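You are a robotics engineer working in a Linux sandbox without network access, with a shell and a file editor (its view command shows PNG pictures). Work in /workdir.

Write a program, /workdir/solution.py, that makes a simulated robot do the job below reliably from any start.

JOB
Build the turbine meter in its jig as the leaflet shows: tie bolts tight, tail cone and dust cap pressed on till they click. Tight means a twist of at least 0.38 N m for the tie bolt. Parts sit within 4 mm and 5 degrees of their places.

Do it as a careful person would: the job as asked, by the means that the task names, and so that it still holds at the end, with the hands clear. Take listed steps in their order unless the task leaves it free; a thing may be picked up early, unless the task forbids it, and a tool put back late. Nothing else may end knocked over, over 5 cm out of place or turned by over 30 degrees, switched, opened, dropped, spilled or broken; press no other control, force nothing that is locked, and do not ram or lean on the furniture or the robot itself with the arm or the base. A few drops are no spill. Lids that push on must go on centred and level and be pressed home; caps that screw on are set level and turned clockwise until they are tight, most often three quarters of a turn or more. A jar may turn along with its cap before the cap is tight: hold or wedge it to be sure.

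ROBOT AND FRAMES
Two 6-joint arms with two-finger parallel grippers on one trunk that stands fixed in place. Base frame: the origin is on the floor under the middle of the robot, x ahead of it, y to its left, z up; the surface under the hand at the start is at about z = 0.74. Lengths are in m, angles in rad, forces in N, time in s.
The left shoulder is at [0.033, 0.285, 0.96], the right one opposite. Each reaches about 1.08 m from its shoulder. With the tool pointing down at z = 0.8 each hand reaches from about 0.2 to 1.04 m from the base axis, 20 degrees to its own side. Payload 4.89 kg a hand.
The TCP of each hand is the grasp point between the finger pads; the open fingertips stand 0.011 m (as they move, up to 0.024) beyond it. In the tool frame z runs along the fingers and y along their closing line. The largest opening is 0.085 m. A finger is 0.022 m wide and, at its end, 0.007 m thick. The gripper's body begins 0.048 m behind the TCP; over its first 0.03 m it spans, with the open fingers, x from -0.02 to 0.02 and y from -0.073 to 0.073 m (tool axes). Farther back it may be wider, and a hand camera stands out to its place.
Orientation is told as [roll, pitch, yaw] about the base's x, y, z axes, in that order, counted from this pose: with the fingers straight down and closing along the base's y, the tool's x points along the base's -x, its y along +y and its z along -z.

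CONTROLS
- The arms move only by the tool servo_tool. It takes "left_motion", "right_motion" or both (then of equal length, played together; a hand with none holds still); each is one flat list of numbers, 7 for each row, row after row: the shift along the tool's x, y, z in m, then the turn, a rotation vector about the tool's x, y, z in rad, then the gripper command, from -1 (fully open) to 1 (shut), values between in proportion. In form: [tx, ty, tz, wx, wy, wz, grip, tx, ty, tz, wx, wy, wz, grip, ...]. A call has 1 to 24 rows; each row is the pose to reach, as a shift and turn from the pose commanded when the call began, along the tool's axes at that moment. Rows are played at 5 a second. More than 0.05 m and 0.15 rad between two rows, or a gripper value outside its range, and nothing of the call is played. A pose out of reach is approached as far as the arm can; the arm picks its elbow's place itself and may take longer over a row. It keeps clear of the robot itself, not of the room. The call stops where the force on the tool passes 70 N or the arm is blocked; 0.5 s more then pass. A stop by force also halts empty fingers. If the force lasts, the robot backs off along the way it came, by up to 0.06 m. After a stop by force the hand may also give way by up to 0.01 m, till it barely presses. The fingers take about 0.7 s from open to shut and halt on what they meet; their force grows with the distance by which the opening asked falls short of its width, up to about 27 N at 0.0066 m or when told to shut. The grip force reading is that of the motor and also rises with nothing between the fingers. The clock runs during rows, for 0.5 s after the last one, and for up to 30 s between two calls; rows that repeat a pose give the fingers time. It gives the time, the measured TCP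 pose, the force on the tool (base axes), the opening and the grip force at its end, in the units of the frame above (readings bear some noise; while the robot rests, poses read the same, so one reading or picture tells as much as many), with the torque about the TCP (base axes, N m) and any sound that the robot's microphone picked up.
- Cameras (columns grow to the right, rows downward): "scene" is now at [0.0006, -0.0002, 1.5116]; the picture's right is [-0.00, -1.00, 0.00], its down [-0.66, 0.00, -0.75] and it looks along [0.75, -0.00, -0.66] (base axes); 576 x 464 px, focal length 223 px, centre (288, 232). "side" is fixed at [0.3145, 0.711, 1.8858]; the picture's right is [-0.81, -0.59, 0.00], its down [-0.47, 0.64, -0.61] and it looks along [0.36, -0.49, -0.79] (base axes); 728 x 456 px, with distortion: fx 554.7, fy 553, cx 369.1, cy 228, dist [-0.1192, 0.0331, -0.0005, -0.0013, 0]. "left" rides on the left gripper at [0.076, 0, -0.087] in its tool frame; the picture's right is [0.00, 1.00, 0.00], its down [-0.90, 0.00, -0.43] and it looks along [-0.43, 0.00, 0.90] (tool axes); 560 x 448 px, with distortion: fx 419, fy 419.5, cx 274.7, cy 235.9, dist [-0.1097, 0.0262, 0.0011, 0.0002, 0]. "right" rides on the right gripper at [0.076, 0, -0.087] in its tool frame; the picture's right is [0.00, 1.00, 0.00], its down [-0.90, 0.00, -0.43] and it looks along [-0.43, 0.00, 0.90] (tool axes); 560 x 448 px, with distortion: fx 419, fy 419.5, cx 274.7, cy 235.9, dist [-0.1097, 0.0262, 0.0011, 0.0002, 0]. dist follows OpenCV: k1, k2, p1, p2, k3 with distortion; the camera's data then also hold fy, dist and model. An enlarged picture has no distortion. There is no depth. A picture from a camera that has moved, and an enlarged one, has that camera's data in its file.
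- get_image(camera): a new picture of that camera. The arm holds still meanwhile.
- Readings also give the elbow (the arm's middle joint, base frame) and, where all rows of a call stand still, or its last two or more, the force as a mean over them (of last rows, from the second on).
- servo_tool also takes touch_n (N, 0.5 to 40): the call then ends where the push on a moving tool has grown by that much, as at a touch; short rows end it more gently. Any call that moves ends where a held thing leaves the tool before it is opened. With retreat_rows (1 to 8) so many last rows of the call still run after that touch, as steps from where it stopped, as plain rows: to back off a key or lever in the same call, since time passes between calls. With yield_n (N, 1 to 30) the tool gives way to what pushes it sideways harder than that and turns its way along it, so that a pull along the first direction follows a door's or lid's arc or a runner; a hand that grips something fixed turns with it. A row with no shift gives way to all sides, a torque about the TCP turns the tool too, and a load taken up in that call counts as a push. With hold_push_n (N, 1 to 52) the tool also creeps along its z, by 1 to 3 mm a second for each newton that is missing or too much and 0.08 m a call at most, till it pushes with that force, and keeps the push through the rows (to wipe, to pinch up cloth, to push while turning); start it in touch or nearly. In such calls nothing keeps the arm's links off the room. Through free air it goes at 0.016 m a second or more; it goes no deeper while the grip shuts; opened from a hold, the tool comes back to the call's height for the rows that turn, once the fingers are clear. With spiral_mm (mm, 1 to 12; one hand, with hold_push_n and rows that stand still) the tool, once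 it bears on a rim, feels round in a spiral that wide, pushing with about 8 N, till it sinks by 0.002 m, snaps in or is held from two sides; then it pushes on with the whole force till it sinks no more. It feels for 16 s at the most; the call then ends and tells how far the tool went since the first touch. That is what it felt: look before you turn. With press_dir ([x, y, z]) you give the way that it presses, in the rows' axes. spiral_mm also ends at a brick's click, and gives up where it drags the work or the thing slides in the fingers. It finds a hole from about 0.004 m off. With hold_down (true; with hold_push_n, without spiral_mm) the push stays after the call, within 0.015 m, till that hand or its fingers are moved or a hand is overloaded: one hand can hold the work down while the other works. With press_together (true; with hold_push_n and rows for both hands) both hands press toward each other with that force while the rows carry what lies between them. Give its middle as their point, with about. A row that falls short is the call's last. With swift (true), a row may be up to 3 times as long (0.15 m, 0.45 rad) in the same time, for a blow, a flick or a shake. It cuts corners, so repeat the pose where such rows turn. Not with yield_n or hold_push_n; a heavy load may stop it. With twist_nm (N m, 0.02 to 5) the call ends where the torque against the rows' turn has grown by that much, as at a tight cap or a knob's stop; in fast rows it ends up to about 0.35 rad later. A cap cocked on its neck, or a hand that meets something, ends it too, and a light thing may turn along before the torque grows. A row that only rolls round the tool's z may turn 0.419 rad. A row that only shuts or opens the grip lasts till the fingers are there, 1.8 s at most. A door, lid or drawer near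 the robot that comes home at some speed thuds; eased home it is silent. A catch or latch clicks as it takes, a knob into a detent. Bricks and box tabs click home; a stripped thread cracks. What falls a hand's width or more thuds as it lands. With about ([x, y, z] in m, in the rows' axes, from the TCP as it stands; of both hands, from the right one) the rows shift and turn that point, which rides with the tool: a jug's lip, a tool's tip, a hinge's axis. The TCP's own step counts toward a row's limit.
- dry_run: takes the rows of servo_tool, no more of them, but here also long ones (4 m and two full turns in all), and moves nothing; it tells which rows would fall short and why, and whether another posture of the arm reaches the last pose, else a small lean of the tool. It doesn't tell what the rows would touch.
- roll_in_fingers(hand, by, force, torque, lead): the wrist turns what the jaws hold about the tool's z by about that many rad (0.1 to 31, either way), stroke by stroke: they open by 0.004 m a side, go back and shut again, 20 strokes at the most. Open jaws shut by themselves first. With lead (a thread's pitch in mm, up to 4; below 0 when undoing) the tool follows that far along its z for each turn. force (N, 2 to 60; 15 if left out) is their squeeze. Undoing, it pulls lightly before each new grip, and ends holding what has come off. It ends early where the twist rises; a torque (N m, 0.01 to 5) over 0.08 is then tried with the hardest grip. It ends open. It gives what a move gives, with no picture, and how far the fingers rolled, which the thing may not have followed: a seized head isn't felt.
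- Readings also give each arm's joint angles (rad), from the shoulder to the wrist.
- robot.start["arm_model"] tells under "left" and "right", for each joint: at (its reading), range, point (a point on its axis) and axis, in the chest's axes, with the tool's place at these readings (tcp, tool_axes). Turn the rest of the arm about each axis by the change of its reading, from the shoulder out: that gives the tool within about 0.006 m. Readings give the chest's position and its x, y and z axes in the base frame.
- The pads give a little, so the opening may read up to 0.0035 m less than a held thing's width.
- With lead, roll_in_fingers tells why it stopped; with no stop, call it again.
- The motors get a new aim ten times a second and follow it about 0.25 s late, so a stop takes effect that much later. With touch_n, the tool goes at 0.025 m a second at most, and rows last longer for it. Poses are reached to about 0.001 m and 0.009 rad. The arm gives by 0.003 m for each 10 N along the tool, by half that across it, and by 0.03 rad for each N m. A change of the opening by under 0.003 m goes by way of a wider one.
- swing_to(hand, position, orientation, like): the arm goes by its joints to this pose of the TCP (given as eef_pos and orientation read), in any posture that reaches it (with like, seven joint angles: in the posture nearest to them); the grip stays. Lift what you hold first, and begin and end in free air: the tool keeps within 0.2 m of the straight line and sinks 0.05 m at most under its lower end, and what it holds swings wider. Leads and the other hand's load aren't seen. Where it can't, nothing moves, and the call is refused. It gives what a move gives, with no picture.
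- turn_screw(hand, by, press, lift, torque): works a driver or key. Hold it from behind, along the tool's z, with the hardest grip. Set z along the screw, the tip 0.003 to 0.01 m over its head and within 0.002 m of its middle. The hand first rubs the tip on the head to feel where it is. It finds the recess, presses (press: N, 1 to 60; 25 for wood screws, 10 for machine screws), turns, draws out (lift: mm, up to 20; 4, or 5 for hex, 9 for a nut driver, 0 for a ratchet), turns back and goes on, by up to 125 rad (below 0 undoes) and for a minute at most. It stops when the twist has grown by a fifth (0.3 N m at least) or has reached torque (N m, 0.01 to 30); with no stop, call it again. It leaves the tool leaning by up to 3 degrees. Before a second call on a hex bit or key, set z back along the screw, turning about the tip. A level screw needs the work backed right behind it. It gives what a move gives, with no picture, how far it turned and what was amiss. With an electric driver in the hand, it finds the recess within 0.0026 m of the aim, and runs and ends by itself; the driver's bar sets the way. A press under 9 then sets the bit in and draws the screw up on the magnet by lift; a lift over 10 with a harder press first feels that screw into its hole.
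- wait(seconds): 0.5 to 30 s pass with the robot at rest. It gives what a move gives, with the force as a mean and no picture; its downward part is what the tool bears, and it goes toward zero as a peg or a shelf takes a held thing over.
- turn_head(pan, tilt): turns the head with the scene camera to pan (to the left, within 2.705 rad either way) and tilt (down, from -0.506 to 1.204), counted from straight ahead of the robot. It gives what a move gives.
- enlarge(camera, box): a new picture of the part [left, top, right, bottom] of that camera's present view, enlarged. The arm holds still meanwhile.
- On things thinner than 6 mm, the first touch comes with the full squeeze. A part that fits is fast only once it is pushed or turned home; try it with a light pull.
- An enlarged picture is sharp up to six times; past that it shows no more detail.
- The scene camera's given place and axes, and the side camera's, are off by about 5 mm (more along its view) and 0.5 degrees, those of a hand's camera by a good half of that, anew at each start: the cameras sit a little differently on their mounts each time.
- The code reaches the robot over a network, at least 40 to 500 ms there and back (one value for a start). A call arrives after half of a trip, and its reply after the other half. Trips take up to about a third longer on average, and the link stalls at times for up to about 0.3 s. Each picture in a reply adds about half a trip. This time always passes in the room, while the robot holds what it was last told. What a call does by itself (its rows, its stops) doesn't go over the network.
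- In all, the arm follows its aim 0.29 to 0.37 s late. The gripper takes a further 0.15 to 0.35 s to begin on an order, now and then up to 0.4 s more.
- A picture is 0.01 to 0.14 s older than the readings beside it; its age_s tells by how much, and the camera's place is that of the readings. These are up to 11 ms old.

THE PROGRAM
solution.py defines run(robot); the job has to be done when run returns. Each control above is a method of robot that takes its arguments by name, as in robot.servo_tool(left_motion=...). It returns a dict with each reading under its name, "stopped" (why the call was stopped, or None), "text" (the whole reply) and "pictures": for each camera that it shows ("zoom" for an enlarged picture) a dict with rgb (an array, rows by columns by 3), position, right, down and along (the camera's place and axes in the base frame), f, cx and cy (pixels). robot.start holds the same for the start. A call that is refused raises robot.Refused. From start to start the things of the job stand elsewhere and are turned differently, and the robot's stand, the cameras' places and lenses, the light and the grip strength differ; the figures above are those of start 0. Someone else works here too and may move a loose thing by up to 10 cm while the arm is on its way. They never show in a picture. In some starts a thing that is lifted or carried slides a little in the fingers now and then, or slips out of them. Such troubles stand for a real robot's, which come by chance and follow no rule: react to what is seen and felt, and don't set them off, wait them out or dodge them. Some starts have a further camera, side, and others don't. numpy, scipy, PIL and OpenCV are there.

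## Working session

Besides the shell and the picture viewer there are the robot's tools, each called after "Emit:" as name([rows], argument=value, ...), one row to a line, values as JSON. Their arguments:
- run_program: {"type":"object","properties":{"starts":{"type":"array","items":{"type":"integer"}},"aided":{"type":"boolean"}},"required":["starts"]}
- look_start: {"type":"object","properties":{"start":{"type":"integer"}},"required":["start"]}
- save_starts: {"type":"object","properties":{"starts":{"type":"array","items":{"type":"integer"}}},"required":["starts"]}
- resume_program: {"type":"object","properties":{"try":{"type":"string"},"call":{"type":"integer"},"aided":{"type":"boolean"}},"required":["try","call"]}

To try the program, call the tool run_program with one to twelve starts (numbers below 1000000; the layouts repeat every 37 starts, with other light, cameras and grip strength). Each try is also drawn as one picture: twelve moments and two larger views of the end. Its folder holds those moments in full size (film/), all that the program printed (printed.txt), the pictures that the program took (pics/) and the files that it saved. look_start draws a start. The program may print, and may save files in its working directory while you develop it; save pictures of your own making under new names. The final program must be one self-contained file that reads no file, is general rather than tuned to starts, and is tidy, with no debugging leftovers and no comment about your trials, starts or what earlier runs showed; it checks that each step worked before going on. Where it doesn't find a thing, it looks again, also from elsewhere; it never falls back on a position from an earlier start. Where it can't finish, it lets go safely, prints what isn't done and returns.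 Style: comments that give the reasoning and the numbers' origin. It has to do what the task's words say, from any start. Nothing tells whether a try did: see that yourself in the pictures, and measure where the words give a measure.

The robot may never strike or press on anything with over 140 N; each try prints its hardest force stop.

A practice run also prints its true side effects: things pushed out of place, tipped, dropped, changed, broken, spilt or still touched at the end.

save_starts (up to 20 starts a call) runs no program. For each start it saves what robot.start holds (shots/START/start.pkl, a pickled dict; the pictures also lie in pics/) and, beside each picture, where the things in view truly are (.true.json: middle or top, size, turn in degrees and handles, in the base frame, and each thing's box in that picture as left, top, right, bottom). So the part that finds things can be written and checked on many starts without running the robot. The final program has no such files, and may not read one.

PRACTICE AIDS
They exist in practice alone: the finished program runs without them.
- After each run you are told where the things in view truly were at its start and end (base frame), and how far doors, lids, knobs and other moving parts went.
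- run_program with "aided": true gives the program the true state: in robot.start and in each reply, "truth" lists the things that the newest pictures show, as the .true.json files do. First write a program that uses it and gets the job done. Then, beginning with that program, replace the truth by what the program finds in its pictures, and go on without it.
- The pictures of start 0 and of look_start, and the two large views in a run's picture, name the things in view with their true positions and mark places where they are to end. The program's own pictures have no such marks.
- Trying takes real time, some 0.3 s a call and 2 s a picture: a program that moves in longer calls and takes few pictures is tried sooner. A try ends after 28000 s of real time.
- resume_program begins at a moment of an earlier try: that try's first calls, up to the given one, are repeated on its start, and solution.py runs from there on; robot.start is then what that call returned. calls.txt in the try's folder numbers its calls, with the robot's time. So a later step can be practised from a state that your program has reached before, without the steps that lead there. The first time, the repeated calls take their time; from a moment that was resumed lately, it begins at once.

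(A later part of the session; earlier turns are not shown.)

```bash
cd /workdir; cat src/f_bench.py
```

```text
# --------------------------------------------------------------------------
# The bench: where things are, and safe moves among them
# --------------------------------------------------------------------------

FOUND = 0.36  # true finds rate 0.4 to 0.8 in a survey, chance ones up to 0.35
MATCHED = 0.55  # a close fit matches 0.65 to 1 of a true outline, and under 0.5 of a false one
PRESENT = 0.4  # enough where the pose is known beforehand: a bare place matches under 0.3


class Bench:
    def __init__(self, robot):
        self.robot = robot
        self.arms = [Arm(robot, side) for side in ("left", "right")]
        self.workers = []  # the arms that reach the jig
        self.board = pose((0, 0, BOARD_TOP))
        self.pegs, self.sleeves, self.rails = [], [], []
        self.stack = []  # the jig with its base, and all that is fitted
        self.loose = scattered_parts()

    def things(self, *without):
        return [thing for thing in self.pegs + self.sleeves + self.rails + self.stack + self.loose
                if thing not in without and thing.frame is not None]

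    def near(self, frame, *without):
        """The things that could hide, or be in the way of, one at this pose."""
        return [thing for thing in self.things(*without)
                if apart(thing.frame, frame) < 0.08 + thing.shape.extent / 2]

    def obstacles(self, point, *without):
        """The points of all things that a hand working at point could meet."""
        cloud = np.vstack([thing.cloud for thing in self.things(*without)]
                          + [carry(self.board, LEAFLET)])
        # Seen from above, the hand's body ends 0.1 m from the TCP; leaning adds to that.
        return cloud[np.hypot(*(cloud - point)[:, :2].T) < 0.17 + 1.2 * (cloud[:, 2] - point[2])]

    def other(self, arm):
        return next(each for each in self.arms if each is not arm)

    def nearest(self, point):
        return min(self.workers, key=lambda arm: np.linalg.norm(point - arm.shoulder))

    # ---- moving

    def travel(self, arm, goal, opening=None, below=0.025):
        """Goes to goal by way of a height that clears everything on the bench.

        below: how far the fingers or their load hang under the TCP.
        """
        self.park(self.other(arm))
        self.cross(arm, goal, opening, below)

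    def park(self, arm):
        if apart(arm.aim, arm.park) > 0.01:
            self.cross(arm, arm.park, None, 0.025)

    def cross(self, arm, goal, opening, below):
        # An empty hand stays over the bolts and the finished meter (165 mm). A loaded one keeps
        # just over the loose parts (60 mm) where it can, so that what slips doesn't fall far.
        floor = self.board[2, 3] + (0.165 if arm.asked else 0.06)
        cloud = np.vstack([thing.cloud[::5] for thing in self.things()] + [self.board[:3, 3]])

        def raised(tool):
            # The hand's body ends 0.1 m from the TCP, and beyond that even a flat wrist rises.
            aside = np.maximum(np.hypot(*(cloud - tool[:3, 3])[:, :2].T) - 0.1, 0)
            height = max(floor, (cloud[:, 2] - aside / 2).max()) + 0.015 + below
            tool = shifted(tool, UP * max(height - tool[2, 3], 0))
            leaned = arm.leaned(tool)
            return tool if leaned is None else leaned

        path = [arm.aim]
        if apart(arm.aim, goal) > 0.015 or angle_between(arm.aim, goal) > 0.2:
            path += arm.line(arm.aim, raised(arm.aim), 0.04, 0.13)
            for tool in arm.line(path[-1], raised(goal), 0.035, 0.12):
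                path += arm.line(path[-1], raised(tool), 0.048, 0.145)
        stopped = arm.play(path[1:] + arm.line(path[-1], goal, 0.03, 0.12) + [goal], opening)
        if stopped:
            raise Trouble(f"the {arm.side} arm was stopped on its way: {stopped.split(';')[0]}")

    def sight(self, arm, point, yaw, pitch, distance):
        """Takes the hand to where its camera looks at point, and says whether it could."""
        cloud = self.obstacles(point)
        for farther in np.arange(0, 0.2, 0.04):
            goal = arm.leaned(arm.viewing(point, tool_axes(yaw, pitch), distance + farther), point)
            if goal is not None and clearance(goal, OPEN, cloud, 0.03) > 0.025:
                self.travel(arm, goal, OPEN)
                return True
        return False

    # ---- the jig

    def find_jig(self):
        picture = self.robot.start["pictures"]["scene"]
        for pan in (0, -0.6, 0.6, 0):
            self.board = find_board(View(picture))
            self.workers = [arm for arm in self.arms
                            if np.hypot(*(self.board[:3, 3] - arm.shoulder)[:2]) < 0.97]
            if self.workers and self.measure_jig():
                return self.furnish()
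            for arm in self.arms:
                self.park(arm)
            self.robot.turn_head(pan=pan, tilt=0.75)
            picture = self.robot.get_image(camera="scene")["pictures"]["scene"]
        raise Stuck("the jig can't be found")

    def measure_jig(self):
        """Measures the jig and calibrates the hand cameras on it. Says whether the views agree."""
        arm, jig = self.workers[0], self.board[:3, 3]
        if not self.sight(arm, jig, arm.heading(jig), 0, 0.3):
            return False
        view = arm.look(jig, 0.22)
        frame = view.slide(BASE, self.board, 0.04, grain=1 * MM)[1]
        match, frame = refine([view], BASE, best_yaw(view, BASE, frame, 18 * DEG)[1], STANDING)
        note("jig", match)
        if match < PRESENT:
            return False
        self.board, jig = frame, frame[:3, 3]
        sights = [(arm, arm.look(jig, 0.15)) for arm in self.workers
                  for yaw, pitch, far in ((0, -20, 0.24), (80, 0, 0.23), (0, 20, 0.27), (-80, 0, 0.23))
                  if self.sight(arm, jig, arm.heading(jig) + yaw * DEG, pitch * DEG, far)]
        matches, self.board = calibrate(sights, self.board)
        note("calibrated", matches, self.board)
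        return np.median(matches) > PRESENT

    def furnish(self):
        """Enters what has its place on the board."""
        self.stack = [Thing(JIG_PINS, self.board), Thing(BASE, self.board)]
        self.pegs, self.sleeves, self.rails = (
            [Thing(shape, self.board @ pose(place)) for place in places]
            for shape, places in ((PEG, PEGS), (SLEEVE, SLEEVES), (RAIL, RAILS)))
        self.loose += laid_out_parts(self.board)

    # ---- the parts

    def survey(self, yaw=0, pitch=0, distance=0.6):
        """Pictures the whole field and finds the standing parts. The angles are in degrees."""
        views = []
        for side in (-1, 1):
            spot = carry(self.board, (0.11 if yaw == 0 else 0.02, 0.24 * side, 0))
            arm = self.nearest(spot)
            if self.sight(arm, spot, yaw_of(self.board) + yaw * side * DEG, pitch * DEG, distance):
                views += [arm.look(carry(self.board, (x, y * side, 0)), 0.27)
                          for x in (-0.075, 0.11) for y in (0.125, 0.4)]
        # A part keeps its place if a picture shows it there, or if none has a clear view of it.
        for part in self.loose:
            if part.frame is not None and not part.propped:
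                matches = [view.slide(part.shape, part.frame, 3 * MM)[0] for view in views
                           if view.shows(part.cloud).all()]
                if max(matches, default=1) < FOUND:
                    note("gone", part.name, matches)
                    part.frame = None
        for thing, view in itertools.product(self.things(), views):
            view.explain(thing.cloud)
        for part in self.loose:
            if views and part.frame is None and part.shape not in RODS:
                merit, frame = search(part, views, self.board)
                note("survey", part.name, merit, frame)
                if merit > FOUND:
                    part.frame = frame
                    for view in views:
                        view.explain(part.cloud)
        return views

    def find(self, part):
        """Makes sure that the part's pose is known."""
        def misses(frame):
            return sum(apart(frame, miss) < 0.02 for miss in part.misses)

        if part.frame is not None or any(self.examine(part, each) for each in part.haunts):
            return
        for stand in ((), (50, -12, 0.5), (-50, -12, 0.5), ()):
            views = self.survey(*stand)
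            if part.frame is not None and not misses(part.frame):
                return
            guesses = [pose(spot - part.shape.middle + UP * min(part.shape.radius, 0.015))
                       for spot in strays(views, self.board)[:8]]
            # Close to the meter, a spot is more likely to be a shadow among the lugs.
            guesses.sort(key=lambda guess: misses(guess) // 2 + (apart(guess, self.board) < 0.065))
            if part.frame is not None:
                guesses.insert(0, part.frame)
            if any(self.examine(part, guess) for guess in guesses[:4]):
                return
        raise Stuck(f"the {part.name} can't be found")

    def examine(self, part, guess):
        """Looks from two sides for the part, however it lies, and says whether it is near guess.

        A true find rates 0.5 to 0.9, a false one mostly under 0.25. While there is doubt, it
        looks again from other sides, from which a false find doesn't come out at the same place.
        """
        part.frame, part.propped = None, False
        doubt, frame, finds = 0.02 + part.shape.extent / 3, guess, []
        for yaws in ((-70, 70), (-20, 110), (20, -110)):
            point = part.middle(frame)
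            arm = self.nearest(point)
            views = [arm.look(point, 2 * (part.shape.extent + doubt)) for yaw in yaws
                     if self.sight(arm, point, arm.heading(point) + yaw * DEG, 0, 0.33)]
            if len(views) == 2:
                note("#", before := frame)
                merit, frame = recognise(part, views, frame, doubt, self.near(frame), self.board)
                note("examine", part.name, merit, frame, before, view=views[0], shape=part.shape, fit=frame, guess=before)
                note("examine2", part.name, view=views[1], shape=part.shape, fit=frame)
                alike = [(rating, each) for rating, each in finds if rating + merit > 1
                         and np.linalg.norm(part.middle(each) - part.middle(frame)) < 4 * MM]
                if merit > 0.75 or alike:
                    part.frame, part.propped = best_of(alike + [(merit, frame)])[1], True
                    return True
                finds.append((merit, frame))
                merit, frame = best_of(finds)
                if merit < 0.25:
                    break
        part.misses.append(guess)
        return False

    def close_view(self, arm, part, frame, margin):
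        """An enlarged picture of the part at this pose."""
        size = 2 * part.shape.span + part.shape.height * (0.5 + np.sin(lean_of(frame)) / 2)
        view = arm.look(part.middle(frame), size + margin)
        view.screens = self.near(frame, part)
        return view

    def locate(self, arm, part):
        """Measures the part's pose in a close picture, and says whether it is there."""
        shape, known = part.shape, part.frame
        view = self.close_view(arm, part, known, 0.025)
        if part.propped:
            match, frame = fit_propped(view, shape, known)
        else:
            match, frame = fit_resting(view, shape, known, self.board)
        note("locate", part.name, match, frame, part.discord(view, frame), view=view, shape=shape, fit=frame)
        if match < (PRESENT if part.propped else MATCHED) or part.discord(view, frame) > 0.1:
            part.misses.append(known)
            part.frame, part.propped = None, False
            return False
        part.frame = unspun(shape, frame, known)
        return True

    def broadside(self, arm, tool):
        """How squarely the idle hand sees the plane of this hand's pads: 0 is edge on, 1 face on."""
        return abs(tool[:3, 1] @ unit((self.other(arm).park - tool)[:3, 3]))

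    def side_view(self, arm, point, size, mark):
        """A picture of what the arm holds at point, taken by the idle hand from its parking place.

        That far off, the camera's aim errs by some mm. The mark, whose place is known, sets it right.
        """
        other = self.other(arm)
        x, y, z = point - other.park[:3, 3]
        pitch = min(np.arctan2(np.hypot(x, y), -z) - 25 * DEG, 40 * DEG)
        goal = pose(other.park[:3, 3], tool_axes(np.arctan2(y, x), pitch))
        if angle_between(other.aim, goal) > 0.15 or other.asked < OPEN:
            other.move(goal, OPEN)
        top = carry(mark.frame, UP * mark.shape.height)
        view = other.look((point + top) / 2, size + np.linalg.norm(point - top) / 2)
        view.hands.append((arm.tool, hand_boxes(arm.opening)))
        return self.marked(view, mark, 0.012)

    def marked(self, view, mark, doubt):
        """The view, set right by the mark."""
        view.screens = self.near(mark.frame, mark)
        rectify(view, mark.shape, mark.frame, doubt)
        view.screens.append(mark)
        return view


# --------------------------------------------------------------------------
# Choosing grasps
# --------------------------------------------------------------------------

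HOVER = 65 * MM  # the hand looks from this far before its grasp; a bolt is then out of its sleeve
ABOVE = 20 * MM  # a part is measured in the fingers this far over where it enters
RETREAT = 40 * MM  # the hand looks at its work from this far back
EXACT, ROUGH = 3 * MM, 10 * MM  # how near its seat a part must end: in the meter, and elsewhere

# Where a part is to go. seats: its poses there, which differ only by a turn about the axis.
# entry: how far over its seat it first meets anything. drop: how far over its seat it may be
# let go, where the fingers can't follow it. host: the cloud of what it goes on; others: of the
# rest that stands near. mark: the thing that it meets first. arms: those that may take it there.
Goal = collections.namedtuple("Goal", "seats slack entry drop host others mark arms")
# hold: the tool's pose in the part's frame. seat: the goal's pose that suits this hold.
Grasp = collections.namedtuple("Grasp", "arm hold opening seat")


def passage(tool, way, opening, cloud):
    """The hand's least clearance at this pose and on its way from there."""
    return min(clearance(shifted(tool, share * way), opening, cloud) for share in (0, 0.25, 0.5, 1))


def way_in(hold):
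    """From where the hand comes (part's frame): along the axis, or along well slanted fingers."""
    return UP if hold[2, 2] < -np.cos(42 * DEG) else -hold[:3, 2]


def way_to(part, hold):
    """From where the hand comes to the part where it lies (part's frame)."""
    return way_in(hold) if lean_of(part.frame) < 45 * DEG else -hold[:3, 2]


def rising(frame):
    """The direction in which a part comes off its seat."""
    return frame[:3, 2] if lean_of(frame) < 5 * DEG else UP


class Planner(Bench):
    def goal(self, part, seats, host, drop=0.0, slack=EXACT):
        """Describes a place for the part on or in the host things."""
        place = seats[0][:3, 3]
        entry, mark, near = 0.0, self.sleeves[1], [np.zeros((0, 3))]
        for thing in host:
            cloud = thing.cloud - place
            top = cloud[np.hypot(*cloud[:, :2].T) < part.shape.radius + 5 * MM, 2].max(initial=0)
            if top > entry:
                entry, mark = top, thing
            near.append(thing.cloud[cloud[:, 2] > -0.02])
        others = self.obstacles(place, part, *host)
        return Goal(seats, slack, entry, drop, np.vstack(near), others, mark, self.workers)

    def free_spots(self, part, count=6):
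        """Places on the board with the most room round them, the nearer to the jig the better."""
        spots = carry(self.board, block((-85, -300, 0), (115, 300, 0), 50)[::2])
        cloud = np.vstack([thing.cloud for thing in self.things(part)])[::7]
        merits = [min(np.hypot(*(cloud - spot)[:, :2].T).min(), 0.08)
                  - np.linalg.norm(spot - self.board[:3, 3]) / 30 for spot in spots]
        return [pose(spots[k]) for k in np.argsort(merits)[::-1][:count]]

    def holds(self, part, stances, arms):
        """The grasps that reach the part where it lies: (cost, arm, hold), the cheapest first."""
        found = []
        higher = UP if lean_of(part.frame) < 45 * DEG else part.frame[2, :3]
        for cost, hold in stances:
            lack = max(-headroom(inverse(self.board) @ part.frame @ hold, part.width), 0)
            hold = shifted(hold, higher * lack / (higher @ part.frame[2, :3]))
            bite, way = part.bite(hold), part.frame[:3, :3] @ way_to(part, hold) * HOVER
            if bite > 2.3 * MM:
                cost += (2 * max(lack, 1 * MM) / bite) ** 2
                cost += 3 * sum(angle_between(part.frame @ hold, bump) < 0.6 for bump in part.bumps)
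                found += [(cost + arm.strain(part.frame @ hold, way), arm, hold) for arm in arms]
        return sorted((each for each in found if each[0] < np.inf), key=lambda each: each[0])

    def best_seat(self, arm, part, hold, goal):
        """The easiest of the goal's poses at which the hand has room, with its cost."""
        lift, opening, seats = UP * (goal.entry + ABOVE), part.width + 8 * MM, goal.seats
        costs = np.array([arm.strain(seat @ hold, lift) for seat in seats])
        if part.shape in RODS:
            costs += [4 * max(0.6 - self.broadside(arm, seat @ hold), 0) ** 2 for seat in seats]
        for k in np.argsort(costs)[:np.isfinite(costs).sum()]:
            tool = shifted(seats[k], UP * goal.drop) @ hold
            ways = lift, self.way_off(seats[k], hold)
            if headroom(inverse(self.board) @ tool, opening) > -0.5 * MM and all(
                    passage(tool, way, opening, cloud) > room for way in ways
                    for cloud, room in ((goal.host, 0.3 * MM), (goal.others, 4 * MM))):
                return costs[k], seats[k]
        return np.inf, None

    @staticmethod
    def way_off(seat, hold):
        return seat[:3, :3] @ way_in(hold) * RETREAT

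    def plan(self, part, goal, stances=None):
        """The Grasp that suits both the part's place and the goal, or None."""
        cloud = self.obstacles(part.middle(), part)
        least, best = np.inf, None
        for cost, arm, hold in self.holds(part, stances or part.stances(), goal.arms):
            if cost + 0.3 > least:
                break
            way = way_to(part, hold) * HOVER
            if passage(hold, way, part.width + 4 * MM, part.shape.cloud) < 1.5 * MM:
                continue
            # Open by 7 mm a side, or by 3 mm where room is short; 12 mm of room is plenty.
            tool, way = part.frame @ hold, part.frame[:3, :3] @ way
            crowding, opening = min(
                (extra + 12 * MM / max(passage(tool, way, opening, cloud), 1e-6) - 1, opening)
                for extra, opening in ((0, part.width + 14 * MM), (1.5, part.width + 6 * MM)))
            if crowding < 12 and cost + crowding < least:
                strain, seat = self.best_seat(arm, part, hold, goal)
                if cost + crowding + strain < least:
                    least, best = cost + crowding + strain, Grasp(arm, hold, opening, seat)
        return best
```

```bash
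cd /workdir; cat src/g_hands.py
```

```text
# --------------------------------------------------------------------------
# Picking and placing
# --------------------------------------------------------------------------

# Where to aim after each miss: twice as measured, then round that by what the pictures may err.
PROBES = np.array([(0, 0, 0), (0, 0, 0), (1, 0, 0), (-1, 0, 0), (0, 1, 0), (0, -1, 0)]) * 0.7 * MM


class Hands(Planner):
    @property
    def clicks(self):
        return sum(arm.clicks for arm in self.arms)

    def approach(self, part, goal, stances):
        """Plans a grasp and hovers before it, till a look from there bears the plan out."""
        for _ in range(4):
            grasp, before = self.plan(part, goal, stances), part.frame
            if grasp is None:
                raise Awkward(f"no grasp suits the {part.name}")
            note("plan", part.name, grasp.arm.side, grasp.opening / MM, grasp.arm.posture(part.frame @ grasp.hold), part.frame @ grasp.hold, grasp.seat @ grasp.hold)
            hover = part.frame @ shifted(grasp.hold, way_to(part, grasp.hold) * HOVER)
            self.travel(grasp.arm, hover, grasp.opening)
            if not self.locate(grasp.arm, part):
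                raise Trouble(f"the {part.name} is not where it was seen")
            if apart(before, part.frame) < 3 * MM and angle_between(before, part.frame) < 4 * DEG:
                return grasp
        part.frame = None
        raise Trouble(f"the looks at the {part.name} don't agree")

    def pick(self, part, goal, stances=None):
        """Grips the part and lifts it. Gives the Grasp as it came out."""
        part.haunts = [part.frame] * part.propped
        grasp = self.approach(part, goal, stances)
        arm, hold, way, frame = grasp.arm, grasp.hold, way_to(part, grasp.hold), part.frame
        part.frame, part.propped, part.haunts = None, False, [frame]

        def back(distance):
            return frame @ shifted(hold, way * distance)

        # The pause just short of the part takes out the arm's play. Should the part have been
        # moved meanwhile, the fingers stop on it at 5 N.
        tips = (0, 0, tip_reach(part.width))
        stopped = arm.steer(back(part.zone[1] - part.tips + 6 * MM), tips, step=0.005, touch_n=5)
        for _ in range(3):
            stopped = stopped or arm.steer(back(0), tips, step=0.003, touch_n=5)
            miss = np.linalg.norm(carry(arm.tool, tips) - carry(back(0), tips))
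            if miss < 1.2 * MM:
                break
        note("down", (inverse(frame) @ arm.tool - hold)[:3, 3] / MM, arm.reply["stopped"])
        if miss > 2.5 * MM:
            part.bumps.append(arm.tool)
        else:
            # Fingers that don't stand right on the board would ride up over a key that lies there.
            if part.shape is KEY and headroom(inverse(self.board) @ arm.tool, part.width) < 2 * MM:
                arm.move(shifted(arm.aim, -UP * 5 * MM), step=0.7 * MM, touch_n=2)
            arm.grip(0)
        note("grip", arm.opening / MM, arm.force, arm.read("grasp_force"))
        if not arm.holds(part.width):
            arm.grip(grasp.opening)
            arm.move(back(HOVER))
            raise Trouble(f"the fingers didn't get the {part.name}")
        hold = inverse(frame) @ arm.tool
        centring = (part.shape.middle - hold[:3, 3]) @ hold[:3, 1]  # done by the closing fingers
        arm.move(shifted(arm.aim, UP * HOVER), step=0.01)
        self.mind(arm, part)
        return grasp._replace(hold=hold @ pose((0, centring, 0)))

    def mind(self, arm, part):
        if not arm.holds(part.width) or "left the tool" in (arm.reply["stopped"] or ""):
            raise Trouble(f"the {part.name} slipped out of the fingers")

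    def measure_hold(self, arm, part, hold, mark):
        """How the part sits in the fingers now; None if the pictures don't tell."""
        shape = part.shape
        middle = part.middle(arm.tool @ inverse(hold))
        view = arm.look(middle, 2 * shape.span + shape.height * (1 + hold[2, 2] / 2) + 0.02)
        guess = view.tool @ inverse(hold)
        if shape in RODS:
            side = self.side_view(arm, middle, 0.135, mark)
            match, frame = fit_held_rod(self.marked(view, mark, 2 * MM), side, part, guess)
            note("hold2", part.name, view=side, shape=shape, fit=frame)
        else:
            match, frame = fit_held(view, shape, guess)
        note("hold", part.name, match, view.tool[:3, :3].T @ (frame[:3, 3] - guess[:3, 3]) / MM, view.tool[:3, :3].T @ turn_vector(frame @ inverse(guess)) / DEG, view=view, shape=shape, fit=frame)
        return inverse(unspun(shape, frame, guess)) @ view.tool if match > PRESENT else None

    def bring(self, grasp, part, goal):
        """Carries the part to just over the goal, and measures it there. Gives the true Grasp."""
        arm, hold, _, seat = grasp
        height = goal.entry + ABOVE
        for _ in range(4):
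            over, load = shifted(seat, rising(seat) * height) @ hold, carry(inverse(hold), part.shape.cloud)
            self.travel(arm, over, below=max(0.025, -(load @ np.c_[arm.aim[2, :3], over[2, :3]]).min()))
            part.haunts = [seat, part.haunts[-1]]
            self.mind(arm, part)
            true = self.measure_hold(arm, part, hold, goal.mark)
            if true is None:
                height += 15 * MM  # for another background
            elif np.linalg.norm((true - hold)[:3, 3]) < 5 * MM and angle_between(true, hold) < 3 * DEG:
                return grasp._replace(hold=true, seat=seat)
            else:
                hold, seat = true, self.best_seat(arm, part, true, goal)[1]
                if seat is None:
                    break
        raise Awkward(f"the {part.name} sits badly in the fingers")

    def aim(self, grasp, goal):
        """Steers the part's foot to 3 mm over where it enters, and to within 0.5 mm of the axis."""
        arm, hold, _, seat = grasp
        foot = inverse(hold)[:3, 3]
        for height in np.array([8, 3, 3, 3]) * MM:
            spot = shifted(seat, rising(seat) * (goal.entry + height))
            if arm.steer(spot @ hold, foot, step=0.004, touch_n=8):
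                break
            error = carry(arm.tool, foot) - spot[:3, 3]
            if height < 5 * MM and np.hypot(*error[:2]) < 0.5 * MM:
                break
        note("aim", (carry(arm.tool, foot) - spot[:3, 3]) / MM, arm.reply["stopped"])

    def sink(self, grasp, part, goal, feel):
        """Lowers the part till it bears, and says whether it went home.

        feel: if it stays on a rim, it is to feel round for its way in.
        """
        arm, hold, _, seat = grasp
        clicks = self.clicks

        def height():
            return (arm.tool @ inverse(hold) - seat)[2, 3]

        def push(depth, step, force):
            stopped = arm.move(shifted(seat, -rising(seat) * depth) @ hold, step=step, touch_n=force)
            note("push", force, (arm.tool @ inverse(hold) - seat)[:3, 3] / MM, arm.force, brief(arm.reply))
            self.mind(arm, part)
            return stopped

        # 2.5 mm too far makes about 4 N, as the arm gives.
        stopped = push(2.5 * MM, max(1.5 * MM, goal.entry / 40), 6)
        if part.shape is BOLT and goal.mark.shape is not SLEEVE:
            # It must come to rest on its thread; beside it, it would sink on by 7 mm.
            return (stopped or push(5.5 * MM, 1 * MM, 3)) and -4 * MM < height() < 5 * MM
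        if part.shape in RODS:  # well inside its sleeve, it may drop the rest of the way
            return height() < max(goal.drop + 1.5 * MM, goal.entry / 3)
        snaps = part.shape in SNAPS and goal.slack == EXACT
        for spiral in (False, True)[:1 + feel]:
            if spiral and height() > goal.drop + 1.5 * MM and self.clicks == clicks:
                arm.press([arm.aim] * 2, 8, spiral_mm=3)
                note("spiral", height() / MM, arm.force, brief(arm.reply))
                self.mind(arm, part)
            for force in (20, 35) * snaps:
                if self.clicks == clicks and height() < 6 * MM:
                    push(force * 0.6 * MM, 1 * MM, force)
        return self.clicks > clicks if snaps else height() < goal.drop + 1.5 * MM

    def put(self, grasp, part, goal):
        """Puts the held part on the goal, and measures where it has come to rest."""
        # A rod would turn in the fingers if it felt round for its way in, so it gets more tries.
        pecks = 3 if part.shape in RODS else 1
        for attempt, aside in enumerate(np.tile(PROBES, (pecks, 1))):
            if attempt % pecks == 0:
                grasp = self.bring(grasp, part, goal)
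            probe = grasp._replace(hold=shifted(grasp.hold, aside))
            arm, hold, _, seat = probe
            self.aim(probe, goal)
            self.mind(arm, part)
            if self.sink(probe, part, goal, feel=attempt > 0):
                break
            height = goal.entry + (8 * MM if (attempt + 1) % pecks else ABOVE)
            rise = height - (arm.tool @ inverse(hold) - seat)[2, 3]
            arm.move(shifted(arm.aim, rising(seat) * rise), step=0.005)
        else:
            raise Awkward(f"the {part.name} doesn't go home")
        arm.move(shifted(arm.tool, UP * 0.5 * MM))
        arm.grip(part.width + 8 * MM)
        arm.move(shifted(arm.aim, self.way_off(seat, hold)), step=0.012)
        self.check(arm, part, seat, goal.slack)

    def check(self, arm, part, seat, slack):
        """Enters the part's pose if a picture shows it on the seat."""
        shape = part.shape
        view = self.close_view(arm, part, seat, 0.015)
        ray = unit(part.middle(seat) - view.eye)
        normal = UP if ray[2] < -0.5 else ray
        frame = view.slide(shape, seat, 0.7 * slack, grain=0.3 * MM, normal=normal)[1]
        # A rod's outline says little about its distance.
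        match, free = refine([view], shape, frame, [(0.5 if shape in RODS else 2) * MM] * 3 + [0.1] * 3)
        note("check", part.name, match, (part.middle(free) - part.middle(seat)) / MM, np.linalg.norm(np.cross(free[:3, 2], seat[:3, 2])) / DEG, turn_vector(free @ inverse(seat))[2] / DEG, view=view, shape=shape, fit=free)
        if match > (PRESENT if shape in RODS else MATCHED) and part.sits([seat], slack, free):
            # Knowing the height and the lean makes the place the more exact.
            part.frame = refine([view], shape, frame, (2 * MM, 2 * MM, *STANDING[2:]))[1]
            part.propped = True

    # ---- mishaps

    def deliver(self, part, seats, host, drop=0.0, slack=EXACT):
        """Gets the part onto one of the seats, wherever it is or falls on the way."""
        clicks, awkward = self.clicks, False
        for _ in range(12):
            try:
                self.empty_hands(part)
                self.find(part)
                if part.sits(seats, slack) and (part.shape not in SNAPS or self.clicks > clicks):
                    return
                goal = (self.spare_goal(part, seats[0]) if awkward
                        else self.goal(part, seats, host, drop, slack))
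                awkward = False
                self.put(self.pick(part, goal), part, goal)
            except Trouble as trouble:
                print(trouble)
                note("TROUBLE", trouble)
                awkward = isinstance(trouble, Awkward) and part.frame is not None
        raise Stuck(f"the {part.name} doesn't get to its place")

    def spare_goal(self, part, seat):
        """A place on its way to seat where the part can be stood up or laid, to be taken afresh."""
        def laying(way):
            return [(part.laid(way, spot, self.nearest(spot).heading(spot) + np.pi), [], ROUGH)
                    for spot in np.array(spots)[:, :3, 3]]

        spots = self.free_spots(part)
        if part.shape in RODS:
            places = [(turns(sleeve.frame), [sleeve], 6 * MM) for sleeve in self.sleeves
                      if all(apart(sleeve.frame, each.frame) > 5 * MM for each in self.things(*self.sleeves))]
        else:
            places = [(turns(spot), [], ROUGH) for spot in spots]
        if lean_of(part.frame) > 45 * DEG:
            places += laying(part.frame)
        elif lean_of(seat) > 45 * DEG:
            places = laying(seat) + places
        for seats, host, slack in places:
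            goal = self.goal(part, seats, host, 5 * MM, slack)
            if self.plan(part, goal):
                return goal
        raise Stuck(f"the {part.name} lies where no hand can take it")

    def empty_hands(self, part):
        """Opens a shut hand, and first sets down what it still holds."""
        for arm in self.arms:
            if arm.asked == 0:
                arm.rest()
                if arm.opening > 2 * MM:
                    part.haunts = [self.set_down(arm, part)]
                elif all(apart(arm.tool, pose(part.middle(each))) > 0.04 for each in part.haunts):
                    # The arm stopped as the part left it, so that may lie right below.
                    part.haunts = [pose((*arm.tool[:2, 3], self.board[2, 3]))]
                self.park(arm)
                arm.grip(OPEN)

    def set_down(self, arm, part):
        """Lowers the hand's load, just as it is held, onto a free spot. Gives that spot."""
        high = UP * (part.shape.height + 0.02)

        def room(spot):
            tool = pose(spot[:3, 3] + UP * 0.015, arm.aim[:3, :3])
            gap = passage(tool, UP * 0.15, arm.opening + 14 * MM, self.obstacles(spot[:3, 3], part))
            return gap > 3 * MM, arm.strain(tool, high) < np.inf, gap

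        spot = max(self.free_spots(part, 30), key=room)
        over = pose(spot[:3, 3] + high, arm.aim[:3, :3])
        self.travel(arm, over, below=part.shape.height)
        arm.move(shifted(over, -UP * headroom(inverse(self.board) @ over, arm.opening)),
                 step=0.003, touch_n=4)
        arm.grip(arm.opening + 14 * MM)
        arm.move(shifted(arm.aim, UP * HOVER), step=0.012)
        return spot
```

```bash
cd /workdir; cat src/h_key.py src/i_job.py; cat dev/log.py dev/common.py dev/t8.py
```

```text
# --------------------------------------------------------------------------
# The hex key. An upright hand doesn't reach over the far bolt, so the key is
# held at a slant, by its bend, and the hand circles the bolt's axis.
# --------------------------------------------------------------------------

SLANT = 30 * DEG
FLAT = 60 * DEG
BACKLASH = 6 * DEG  # a 6 mm key turns this far either way in a 6.3 mm socket
SOCKET = 4.7 * MM  # its depth
PRESS = 4  # N; enough to follow the bolt down, too little to push the key through the fingers
TIGHT = 0.42  # N m; the 0.38 asked for, and twice the noise of the reading
PULL = 0.48  # N m; what is aimed at. A grip of 23 N gives way at about 0.5


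class Drive:
    """A hand with the key over a bolt. head: the top of that bolt. angle: the key's yaw."""

    def __init__(self, arm, hold):
        self.arm, self.hold = arm, hold
        self.head, self.angle = None, 0.0

    def at(self, angle, height):
        """The tool's pose with the key's tip this high over the head."""
        return spun(shifted(self.head, UP * height), angle) @ self.hold

    @property
    def tip(self):
        return (self.arm.tool @ inverse(self.hold) - self.head)[:3, 3]

    @property
    def twist(self):
        """The torque with which the bolt resists being turned clockwise."""
        lever = (self.arm.tool - self.head)[:3, 3]
        return (self.arm.read("moment") + np.cross(lever, self.arm.force))[2]

    def circle(self, end, height, step):
        angles = np.linspace(self.angle, end, 2 + int(abs(end - self.angle) / step))
        return [self.at(angle, height) for angle in angles[1:]]

    def swing(self, end):
        """Draws the key up, and circles to end."""
        arm, path = self.arm, self.circle(end, ABOVE, 0.14)
        if self.tip[2] < ABOVE / 2:
            arm.aim, rise = arm.tool, UP * (ABOVE - self.tip[2])
            path = [shifted(arm.aim, rise * share) for share in (0.15, 0.5, 1)] + path
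        else:
            path = arm.line(arm.aim, self.at(self.angle, ABOVE), 0.02, 0.1) + path
        stopped = arm.play(path + path[-1:])
        if stopped:
            raise Trouble(f"the key was stopped over the bolt: {stopped.split(';')[0]}")
        self.angle = end

    def touch(self):
        """Steers the tip to just over the head, and lowers it from there till it bears."""
        arm, tip = self.arm, inverse(self.hold)[:3, 3]
        for height in np.array([5, 1.5, 1.5, 1.5]) * MM:
            if arm.steer(self.at(self.angle, height), tip, step=0.004, touch_n=PRESS):
                return
            if height < 2 * MM and np.hypot(*self.tip[:2]) < 0.3 * MM:
                break
        arm.steer(self.at(self.angle, -6 * MM), tip, step=0.7 * MM, touch_n=3)

    def run(self, end, step):
        """Turns on to end, pressing, so that the key drops in once its flats meet the socket's.

        Says whether the twist rose before that.
        """
        while self.angle > end + 2 * DEG:
            height = self.tip[2]
            self.arm.aim = self.at(self.angle, height)
            path = self.circle(max(end, self.angle - 22 * step), height, step)  # one call's worth
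            stopped = self.arm.press(path, PRESS, twist_nm=0.15)
            self.angle += wrap(yaw_of(self.arm.tool @ inverse(self.hold)) - self.angle)
            if stopped:
                return True
        return False

    def pull_tight(self, end):
        """Goes on in small steps. Gives the highest twist that was read at rest."""
        arm, height = self.arm, self.tip[2] - 1 * MM
        most = 0.0
        # Too much twist would pry the fingers apart.
        while most < PULL and self.angle > end and arm.opening < 10 * MM:
            self.angle -= 3 * DEG
            arm.play([self.at(self.angle, height)] * 3)
            note("pull", self.angle / DEG, self.twist, arm.opening / MM, arm.force, self.tip / MM)
            # With a force to the side, the twist might come from the hand's meeting something.
            most = max(most, self.twist * (np.hypot(*arm.force[:2]) < 8))
        return most

    def free(self):
        """Frees the key in the socket.

        Flats that were twisted together stay wedged, and would lift the meter out of its jig.
        So the key goes back to the middle of its play, and is tried with a short pull. The
        meter weighs 11 N, and begins to tip at a pull of 4.5 N on a bolt.
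        """
        arm, depth = self.arm, self.tip[2]
        for _ in range(15):
            if self.twist > 0.06:
                self.angle += 2 * DEG
                arm.play([self.at(self.angle, depth)] * 3)
                note("ease", self.angle / DEG, self.twist, arm.opening / MM, arm.force)
        aside = arm.force * [1, 1, 0] * 0.4 * MM  # the tip gives this much for each newton
        step, rises = 4 * DEG, [0, 0, 1, 2]
        for _ in range(12):
            self.angle += step
            arm.play([shifted(self.at(self.angle, depth + rise * MM), aside) for rise in rises + [3] * 3])
            note("free", self.angle / DEG, self.twist, arm.force, self.tip / MM)
            if arm.force[2] > -3:
                return
            step, rises = 2 * DEG * np.sign(self.twist if abs(self.twist) > 0.15 else step), []
        arm.grip(20 * MM)
        raise Stuck("the key sticks in a bolt")


class Tightening(Hands):
    def stroke(self, arm, hold, head):
        """The key's first and last angle in the longest stroke that the hand can make here.

        It is a number of flats and the backlash, so that the key meets the socket again.
        """
        cloud, step = self.obstacles(head[:3, 3]), 5 * DEG
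        longest, start, first = 0.0, 0.0, None
        for angle in np.arange(0, -4 * np.pi, -step):
            tool = spun(head, angle) @ hold
            if arm.strain(tool, UP * ABOVE) < 1.2 and clearance(tool, 6 * MM, cloud) > 0.01:
                first = angle if first is None else first
                longest, start = max((longest, start), (first - angle, first))
            else:
                first = None
        length = FLAT * int((longest - BACKLASH) / FLAT) + BACKLASH
        start -= (longest - length) / 2
        return start, start - length

    def gauge(self, drive, key, bolt, flange):
        """Measures the bolt's head, and the key's tip against it. Says whether both were seen."""
        arm, spot, shank = drive.arm, drive.head[:3, 3] + UP * ABOVE / 2, BOLT.height - BOLT_HEAD.height
        head, bolt.frame = pose(carry(bolt.frame, UP * shank)), None
        own, side = arm.look(spot, 0.055), self.side_view(arm, spot, 0.085, flange)
        own.screens = [flange]
        # The head sinks with each stroke, but the flange's hole keeps it from going aside.
        head = own.slide(BOLT_HEAD, head, 3 * MM, True, 0.2 * MM, unit(own.camera[:3, 2] * [1, 1, 0]))[1]
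        head = refine([own, side], BOLT_HEAD, head, [1 * MM] * 3 + [1e-4] * 3,
                      reaches=np.r_[2 * MM, 1.5 * MM, COARSE_TO_FINE])[1]
        note("head", "bolt", (head - drive.head)[:3, 3] / MM + [0, 0, 8], inverse(self.board) @ head)
        seen = [rectify(view, BOLT_HEAD, head, 1 * MM) for view in (own, side)][0]
        if seen:
            drive.head = shifted(head, UP * BOLT_HEAD.height)
        bolt.frame = shifted(drive.head, -UP * BOLT.height)
        guess = own.tool @ inverse(drive.hold)
        match, tip = find_tip([own, side], key, guess)
        note("tip2", "key", view=side, shape=RODS[KEY], fit=tip)
        note("tip", "key", match, (inverse(guess) @ tip)[:3, 3] / MM, view=own, shape=RODS[KEY], fit=tip)
        if match > 0.48:  # true finds rate 0.55 to 0.75
            drive.hold = inverse(tip) @ own.tool
        return seen and match > 0.48

    def parallax(self, drive, angle):
        """How differently the two hand cameras see the key's tip at this angle; 0.6 is plenty."""
        eyes = drive.at(angle, ABOVE) @ CAMERA_MOUNT, shifted(self.other(drive.arm).park, UP * 0.09)
        return min(np.linalg.norm(np.cross(*(unit((eye - drive.head)[:3, 3]) for eye in eyes))), 0.6)

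    def screw_down(self, drive, key, bolt, flange, wanted):
        """Turns the bolt till it is tight. Gives False if the key must first be taken afresh.

        wanted: the hold in which the key's short arm lies between the pads.
        """
        arm, drive.head = drive.arm, pose(carry(bolt.frame, UP * BOLT.height))
        first, last = self.stroke(arm, drive.hold, drive.head)
        note("stroke", arm.side, first / DEG, (first - last) / DEG)
        if first - last < FLAT:
            raise Stuck("no hand can swing the key over a bolt")
        stations = sorted(first - np.radians([0, 20, 40, 60]), key=lambda a: -self.parallax(drive, a))
        drive.angle, misses = stations[0], 0
        self.travel(arm, drive.at(drive.angle, ABOVE), below=0.1)
        for _ in range(60):  # the bolt has six turns to go, or 34 of the shortest strokes
            self.mind(arm, key)
            for station in stations[:3]:
                if drive.angle != station or drive.tip[2] < ABOVE / 2:
                    drive.swing(station)
                if self.gauge(drive, key, bolt, flange):
                    break
            else:
                return False
            note("grip is", (drive.hold - wanted)[:3, 3] / MM, angle_between(drive.hold, wanted) / DEG)
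            if (np.linalg.norm((drive.hold - wanted)[:3, 3]) > 8 * MM
                    or angle_between(drive.hold, wanted) > 8 * DEG):
                return False
            key.haunts = [spun(shifted(drive.head, -UP * SOCKET), first)]
            # A stroke lowers the head by under 1 mm. The turning slows as it nears its lug.
            ending = (drive.head - flange.frame)[2, 3] < 12 * MM + BOLT_HEAD.height + 2 * MM
            drive.head = shifted(drive.head, PROBES[misses % len(PROBES)])
            if drive.angle != first:
                drive.swing(first)
            drive.touch()
            note("set", drive.tip / MM)
            twist = drive.pull_tight(last) if drive.run(last, 0.08 if ending else 0.135) else 0.0
            note("run", "IN" if drive.tip[2] < -SOCKET / 2 else "out", ending, (first - drive.angle) / DEG, drive.tip / MM, arm.force, twist)
            misses += drive.tip[2] > -SOCKET / 2
            if drive.tip[2] < -1 * MM or twist:
                drive.free()
            if ending and twist > TIGHT:
                drive.swing(drive.angle)
                return True
        raise Stuck("a tie bolt doesn't get tight")

    def stand_key(self, arm, key, hold):
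        """Stands the key in an empty sleeve, turned so that the arm can take it in this hold."""
        self.empty_hands(key)
        self.find(key)
        goals = []
        for sleeve in (self.sleeves[1], self.sleeves[0], self.sleeves[2]):
            cloud = self.obstacles(sleeve.frame[:3, 3], key, sleeve)
            seats = [seat for seat in turns(sleeve.frame) if arm.strain(seat @ hold, UP * HOVER) < 0.8
                     and passage(seat @ hold, UP * HOVER, 0.02, cloud) > 6 * MM]
            goals += [self.goal(key, seats, [sleeve], 3 * MM, 6 * MM)] if seats else []
        if not goals:
            raise Stuck("the key can't be stood in a sleeve")
        goal = next((each for each in goals if key.sits(each.seats, each.slack) or self.plan(key, each)),
                    goals[0])
        self.deliver(key, goal.seats, [goal.mark], goal.drop, goal.slack)
        stood = min(goal.seats, key=lambda seat: angle_between(seat, key.frame))
        return goal._replace(seats=[stood], arms=[arm])

    def tighten(self, key, bolts, flange):
        """Tightens the bolts. The key ends in a sleeve again, or wherever it has fallen."""
        hold = shifted(key.grasp(np.pi, SLANT), UP * 4 * MM)
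        heads = [pose(carry(bolt.frame, UP * BOLT.height)) for bolt in bolts]
        sleeve = self.sleeves[1].frame @ pose((0, 0, 0.15), TOOL_DOWN)
        # The arm whose shortest stroke is the longest, provided it gets at the sleeves.
        arm = max(self.workers, key=lambda each: (each.leaned(sleeve, most=SLANT) is not None,
                  min(np.subtract(*self.stroke(each, hold, head)) for head in heads),
                  each is self.nearest(sleeve[:3, 3])))
        todo = list(bolts)
        for _ in range(12):
            try:
                goal = self.stand_key(arm, key, hold)
                grasp = self.pick(key, goal, [(0, hold)])
                drive = Drive(arm, grasp.hold)
                while todo and self.screw_down(drive, key, todo[0], flange, hold):
                    todo.pop(0)
                self.put(grasp._replace(hold=drive.hold), key, goal)
            except Trouble as trouble:
                print(trouble)
                note("TROUBLE", trouble)
            if not todo:
                return
        raise Stuck("the key doesn't stay in the hand")


# --------------------------------------------------------------------------
# The job
# --------------------------------------------------------------------------

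# The leaflet's order, with the height of each part's foot over the board and how
# far it may drop onto its seat (mm).
STEPS = [("gasket", 14, 6), ("inlet spool", 18, 0), ("flow straightener", 28, 14),
         ("gasket", 48, 6), ("shaft carrier", 52, 0),
         ("bearing", 78, 0), ("rotor", 86, 0), ("bearing", 100, 0), ("tail cone", 108, 0),
         ("gasket", 66, 6), ("clear housing", 70, 0), ("pick-up collar", 80, 0),
         ("gasket", 120, 6), ("outlet flange", 124, 0)]
CAP_STEP = "dust cap", 149, 0
BOLT_START = 13 * MM  # a bolt's foot, resting on the thread in the base
TUBES = BASE, SPOOL, CARRIER, HOUSING, FLANGE


class Job(Tightening):
    def part(self, name):
        """A loose part of this name; if there are several, one whose place is known."""
        return min((part for part in self.loose if part.name == name),
                   key=lambda part: part.frame is None)

    def fitted(self, *shapes):
        return [thing for thing in self.stack if thing.shape in shapes]

    def fit(self, part, frame, drop):
        self.deliver(part, turns(frame, part.shape.period), self.stack, drop)
        self.loose.remove(part)
        self.stack.append(part)

    def stack_up(self, name, height, drop):
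        """Fits a part on the meter's axis."""
        part = self.part(name)
        place = (inverse(self.board) @ self.fitted(*TUBES)[-1].frame)[:2, 3]
        # The spigots leave about 1 mm of play, of which 0.4 mm keep the stack from wandering.
        if part.shape in TUBES:
            place -= unit(place) * min(np.linalg.norm(place), 0.4 * MM)
        yaw = np.pi if part.shape is COLLAR else 0  # the leaflet shows its probe at the front
        self.fit(part, self.board @ pose((*place, height * MM), about_z(yaw)), drop * MM)

    def set_bolt(self, angle):
        """Sets a bolt through the flange's lug into the base's."""
        hole = carry(self.board, about_z(angle) @ [BOLT_CIRCLE, 0, BOLT_START])
        lugs = carry(self.fitted(FLANGE)[0].frame,
                     [about_z(each) @ [BOLT_CIRCLE, 0, 12 * MM] for each in LUG_ANGLES])
        lug = min(lugs, key=lambda each: np.linalg.norm(each - hole))
        self.fit(self.part("tie bolt"), pose(hole, swing(UP, unit(lug - hole))), 3 * MM)

    def tighten_bolts(self):
        self.tighten(self.part("hex key"), self.fitted(BOLT), self.fitted(FLANGE)[0])

    def put_key_back(self):
        self.deliver(self.part("hex key"), [self.board @ KEY_PLACE], self.rails, 2 * MM, ROUGH)

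    def steps(self):
        """The whole job, as pairs of what is to be done and a function that does it."""
        def stacking(step):
            return f"fit the {step[0]}", functools.partial(self.stack_up, *step)

        return [("find the jig", self.find_jig), ("find the parts", self.survey),
                *map(stacking, STEPS),
                *[("set a tie bolt", functools.partial(self.set_bolt, each)) for each in LUG_ANGLES],
                ("tighten the tie bolts", self.tighten_bolts), stacking(CAP_STEP),
                ("put the hex key back", self.put_key_back)]

    def withdraw(self):
        """Sets down whatever a hand still holds, and takes both hands clear."""
        lost = [part for part in self.loose if part.frame is None]
        if lost:
            self.empty_hands(max(lost, key=lambda part: part.shape.height))
        for arm in self.arms:
            self.park(arm)


def run(robot):
    job = Job(robot)
    todo = job.steps()
    try:
        while todo:
            todo[0][1]()
            todo.pop(0)
    except (Stuck, Trouble, robot.Refused) as reason:
        print(f"Stopped: {reason}. Not done: {'; '.join(what for what, _ in todo)}.")
    try:
        job.withdraw()
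    except (Trouble, robot.Refused) as reason:
        print(f"The hands are not clear: {reason}.")
    if not todo:
        print("The turbine meter is built.")


# ---- development aids
import pickle, time
np.set_printoptions(suppress=True, precision=2, linewidth=200)
LOG = {"views": [], "events": [], "moves": [], "lines": []}
STATE = {}
SHAPE_NAMES = {id(v): k for k, v in list(globals().items()) if isinstance(v, Shape)}
_look, _take = Arm.look, Arm.take
def _logged_look(self, *a, **k):
    v = _look(self, *a, **k)
    LOG["views"].append(dict(side=self.side, jpg=cv2.imencode(".png", v.rgb[..., ::-1])[1], f=v.f, centre=v.centre, tool=v.tool,
                             opening=v.opening, mount=self.mount, clock=self.reply["clock"]))
    v.number = len(LOG["views"]) - 1
    return v
def _logged_take(self, reply, *a, **k):
    _take(self, reply, *a, **k)
    STATE["clock"] = reply["clock"]
    LOG["moves"].append(dict(side=self.side, goal=a[0] if a else None, tool=self.tool, joints=self.read("joint angles"), force=self.force,
                             moment=self.read("moment"), opening=self.opening, text=reply["text"], clock=reply["clock"], stopped=reply["stopped"]))
Arm.look, Arm.take = _logged_look, _logged_take
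def _fmt(x):
    if isinstance(x, np.ndarray) and x.shape == (4, 4):
        up = x if x[2, 2] > 0 else x @ pose(axes=TOOL_DOWN)
        return "(%.1f %.1f %.1f l%.1f y%.0f)" % (*x[:3, 3] * 1000, lean_of(up) / DEG, yaw_of(up) / DEG)
    if isinstance(x, np.ndarray) and x.ndim == 0:
        x = float(x)
    if isinstance(x, (np.ndarray, tuple, list)):
        return "[" + " ".join(_fmt(y) for y in x) + "]"
    if isinstance(x, (float, np.floating)):
        return "%.2f" % x
    return str(x).replace("\n", " | ")
def note(*a, view=None, shape=None, fit=None, guess=None):
    if a[0] == "#": return
    line = "%5.0f " % STATE.get("clock", 0) + " ".join(_fmt(x) for x in a)
    if view is not None:
        line += " #%d" % view.number
        LOG["events"].append(dict(camera=view.camera, hands=view.hands, what=a[0], name=a[1], view=view.number, shape=SHAPE_NAMES.get(id(shape)), fit=fit, line=line, guess=guess,
                                  screens=[(SHAPE_NAMES[id(t.shape)], t.frame) for t in view.screens]))
    LOG["lines"].append(line)
def save_log(job=None):
    if job is not None and job.board is not None:
        LOG["board"] = job.board
        LOG["mounts"] = {a.side: a.mount for a in job.arms}
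    pickle.dump(LOG, open("log.pkl", "wb"))
    open("notes.txt", "w").write("\n".join(LOG["lines"]) + "\n")

class Counting:
    """Counts the calls, so that snapshots can be matched with calls.txt."""
    def __init__(self, robot, count=0): self._robot, self.count = robot, count
    def __getattr__(self, name):
        thing = getattr(self._robot, name)
        if name in ("start", "Refused"): return thing
        def call(**k):
            self.count += 1
            return thing(**k)
        return call
def brief(reply):
    return " | ".join(l.split("; the commanded")[0] for l in reply["text"].split("\n") if l.strip() and not any(w in l for w in ("joints allow", "eef_pos", "orientation:", "elbow", "joint angles", "chest", "head pan", "clock", "grip_width", "grasp_force", "wrist_force", "_moment", "mean force")))

STARTS = {0.5278: 0, 0.5741: 1, 0.5431: 2, 0.5586: 3, 0.5105: 4, 0.6767: 5, 0.5511: 6, 0.6919: 7, 0.6179: 8, 0.6212: 9, 0.664: 10, 0.6204: 11}
def which(robot):
    x = robot.start["left_eef_pos"][0]
    return STARTS[min(STARTS, key=lambda k: abs(k - x))]
class Timeout(Exception): pass
class Limited(Counting):
    limit = 1e9
    def __getattr__(self, name):
        if STATE.get("clock", 0) > self.limit and name not in ("start", "Refused"): raise Timeout("time")
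        return Counting.__getattr__(self, name)
def print(*a):
    pass
import builtins, traceback
def guarded(job, action):
    try:
        action()
        builtins.print("done", int(STATE.get("clock", 0)))
    except Exception as e:
        note("END", traceback.format_exc()[-900:])
        builtins.print(type(e).__name__, str(e)[:80], int(STATE.get("clock", 0)))
    finally:
        save_log(job)

DROPS = {}
_pick = Hands.pick
def _dropping_pick(self, part, goal, stances=None):
    grasp = _pick(self, part, goal, stances)
    if DROPS.get(part.name) and DROPS[part.name][0] is None:
        DROPS[part.name].pop(0)
    elif DROPS.get(part.name):
        arm = grasp.arm
        shift, tilt = DROPS[part.name].pop(0)
        goal = shifted(arm.aim, self.board[:3, :3] @ (np.array(shift) * MM))
        goal = max((nudged(goal, np.r_[0, 0, 0, goal[:3, 1] * each * DEG], goal[:3, 3]) for each in ([tilt, -tilt] if tilt > 30 else [tilt])), key=lambda g: min(arm.posture(g)[0], 0.01) + 0.001 * g[2, 0])
        self.travel(arm, goal, below=max(0.025, np.linalg.norm(grasp.hold[:3, 3]))); arm.grip(part.width + 5 * MM); arm.grip(0)
        note("FORCED DROP", part.name)
        self.mind(arm, part)
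    return grasp
Hands.pick = _dropping_pick

def bare_bolt(job, angle, strokes=2):
    """Set a bolt in the bare base and start it by the fingers."""
    bolt = job.part("tie bolt")
    frame = job.board @ pose(about_z(angle) @ [BOLT_CIRCLE, 0, BOLT_START])
    goal = job.goal(bolt, turns(frame), job.stack, 3 * MM)
    stances = [(0, bolt.grasp(y * DEG, 24 * DEG)) for y in range(0, 360, 15)]
    grasp = job.bring(job.pick(bolt, goal, stances), bolt, goal)
    job.aim(grasp, goal)
    note("sunk", job.sink(grasp, bolt, goal, False))
    arm, hold, _, seat = grasp
    ok = lambda a: arm.strain(spun(seat, a) @ hold, UP * 0.01) < 1.2
    first = last = now = 0.0
    while first < 1.5 and ok(first + 0.1): first += 0.1
    while last > -1.5 and ok(last - 0.1): last -= 0.1
    for k in range(strokes):
        base = shifted(seat, UP * ((arm.tool @ inverse(hold))[2, 3] - seat[2, 3]))
        arm.aim = spun(base, now) @ hold
        arm.press([spun(base, a) @ hold for a in np.linspace(now, last, 2 + int((now - last) / 0.12))[1:]], 3)
        note("finger", (inverse(job.board) @ arm.tool @ inverse(hold)), arm.force)
        if k == strokes - 1: break
        arm.aim = arm.tool
        arm.grip(0.021)
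        base = shifted(seat, UP * ((arm.tool @ inverse(hold))[2, 3] - seat[2, 3]))
        arm.play([spun(base, a) @ hold for a in np.linspace(last, first, 2 + int((first - last) / 0.12))[1:]])
        arm.steer(spun(base, first) @ hold)
        arm.grip(0)
        now = first
    seat = shifted(seat, UP * ((arm.tool @ inverse(hold))[2, 3] - seat[2, 3]))
    arm.aim = arm.tool
    arm.grip(0.021)
    arm.move(shifted(arm.aim, UP * RETREAT))
    job.check(arm, bolt, seat, 4 * MM)
    if bolt.frame is None: bolt.frame = seat
    job.loose.remove(bolt); job.stack.append(bolt)
    return bolt

def run(robot):
    robot = Limited(robot); robot.limit = 3900
    job = Job(robot)
    def action():
        try:
            for what, step in job.steps():
                note("STEP", what); step()
        except (Stuck, Trouble) as e:
            note("FAILED", e, traceback.format_exc()[-700:])
            builtins.print("FAILED", what, str(e)[:70])
        job.withdraw()
    guarded(job, action)
```

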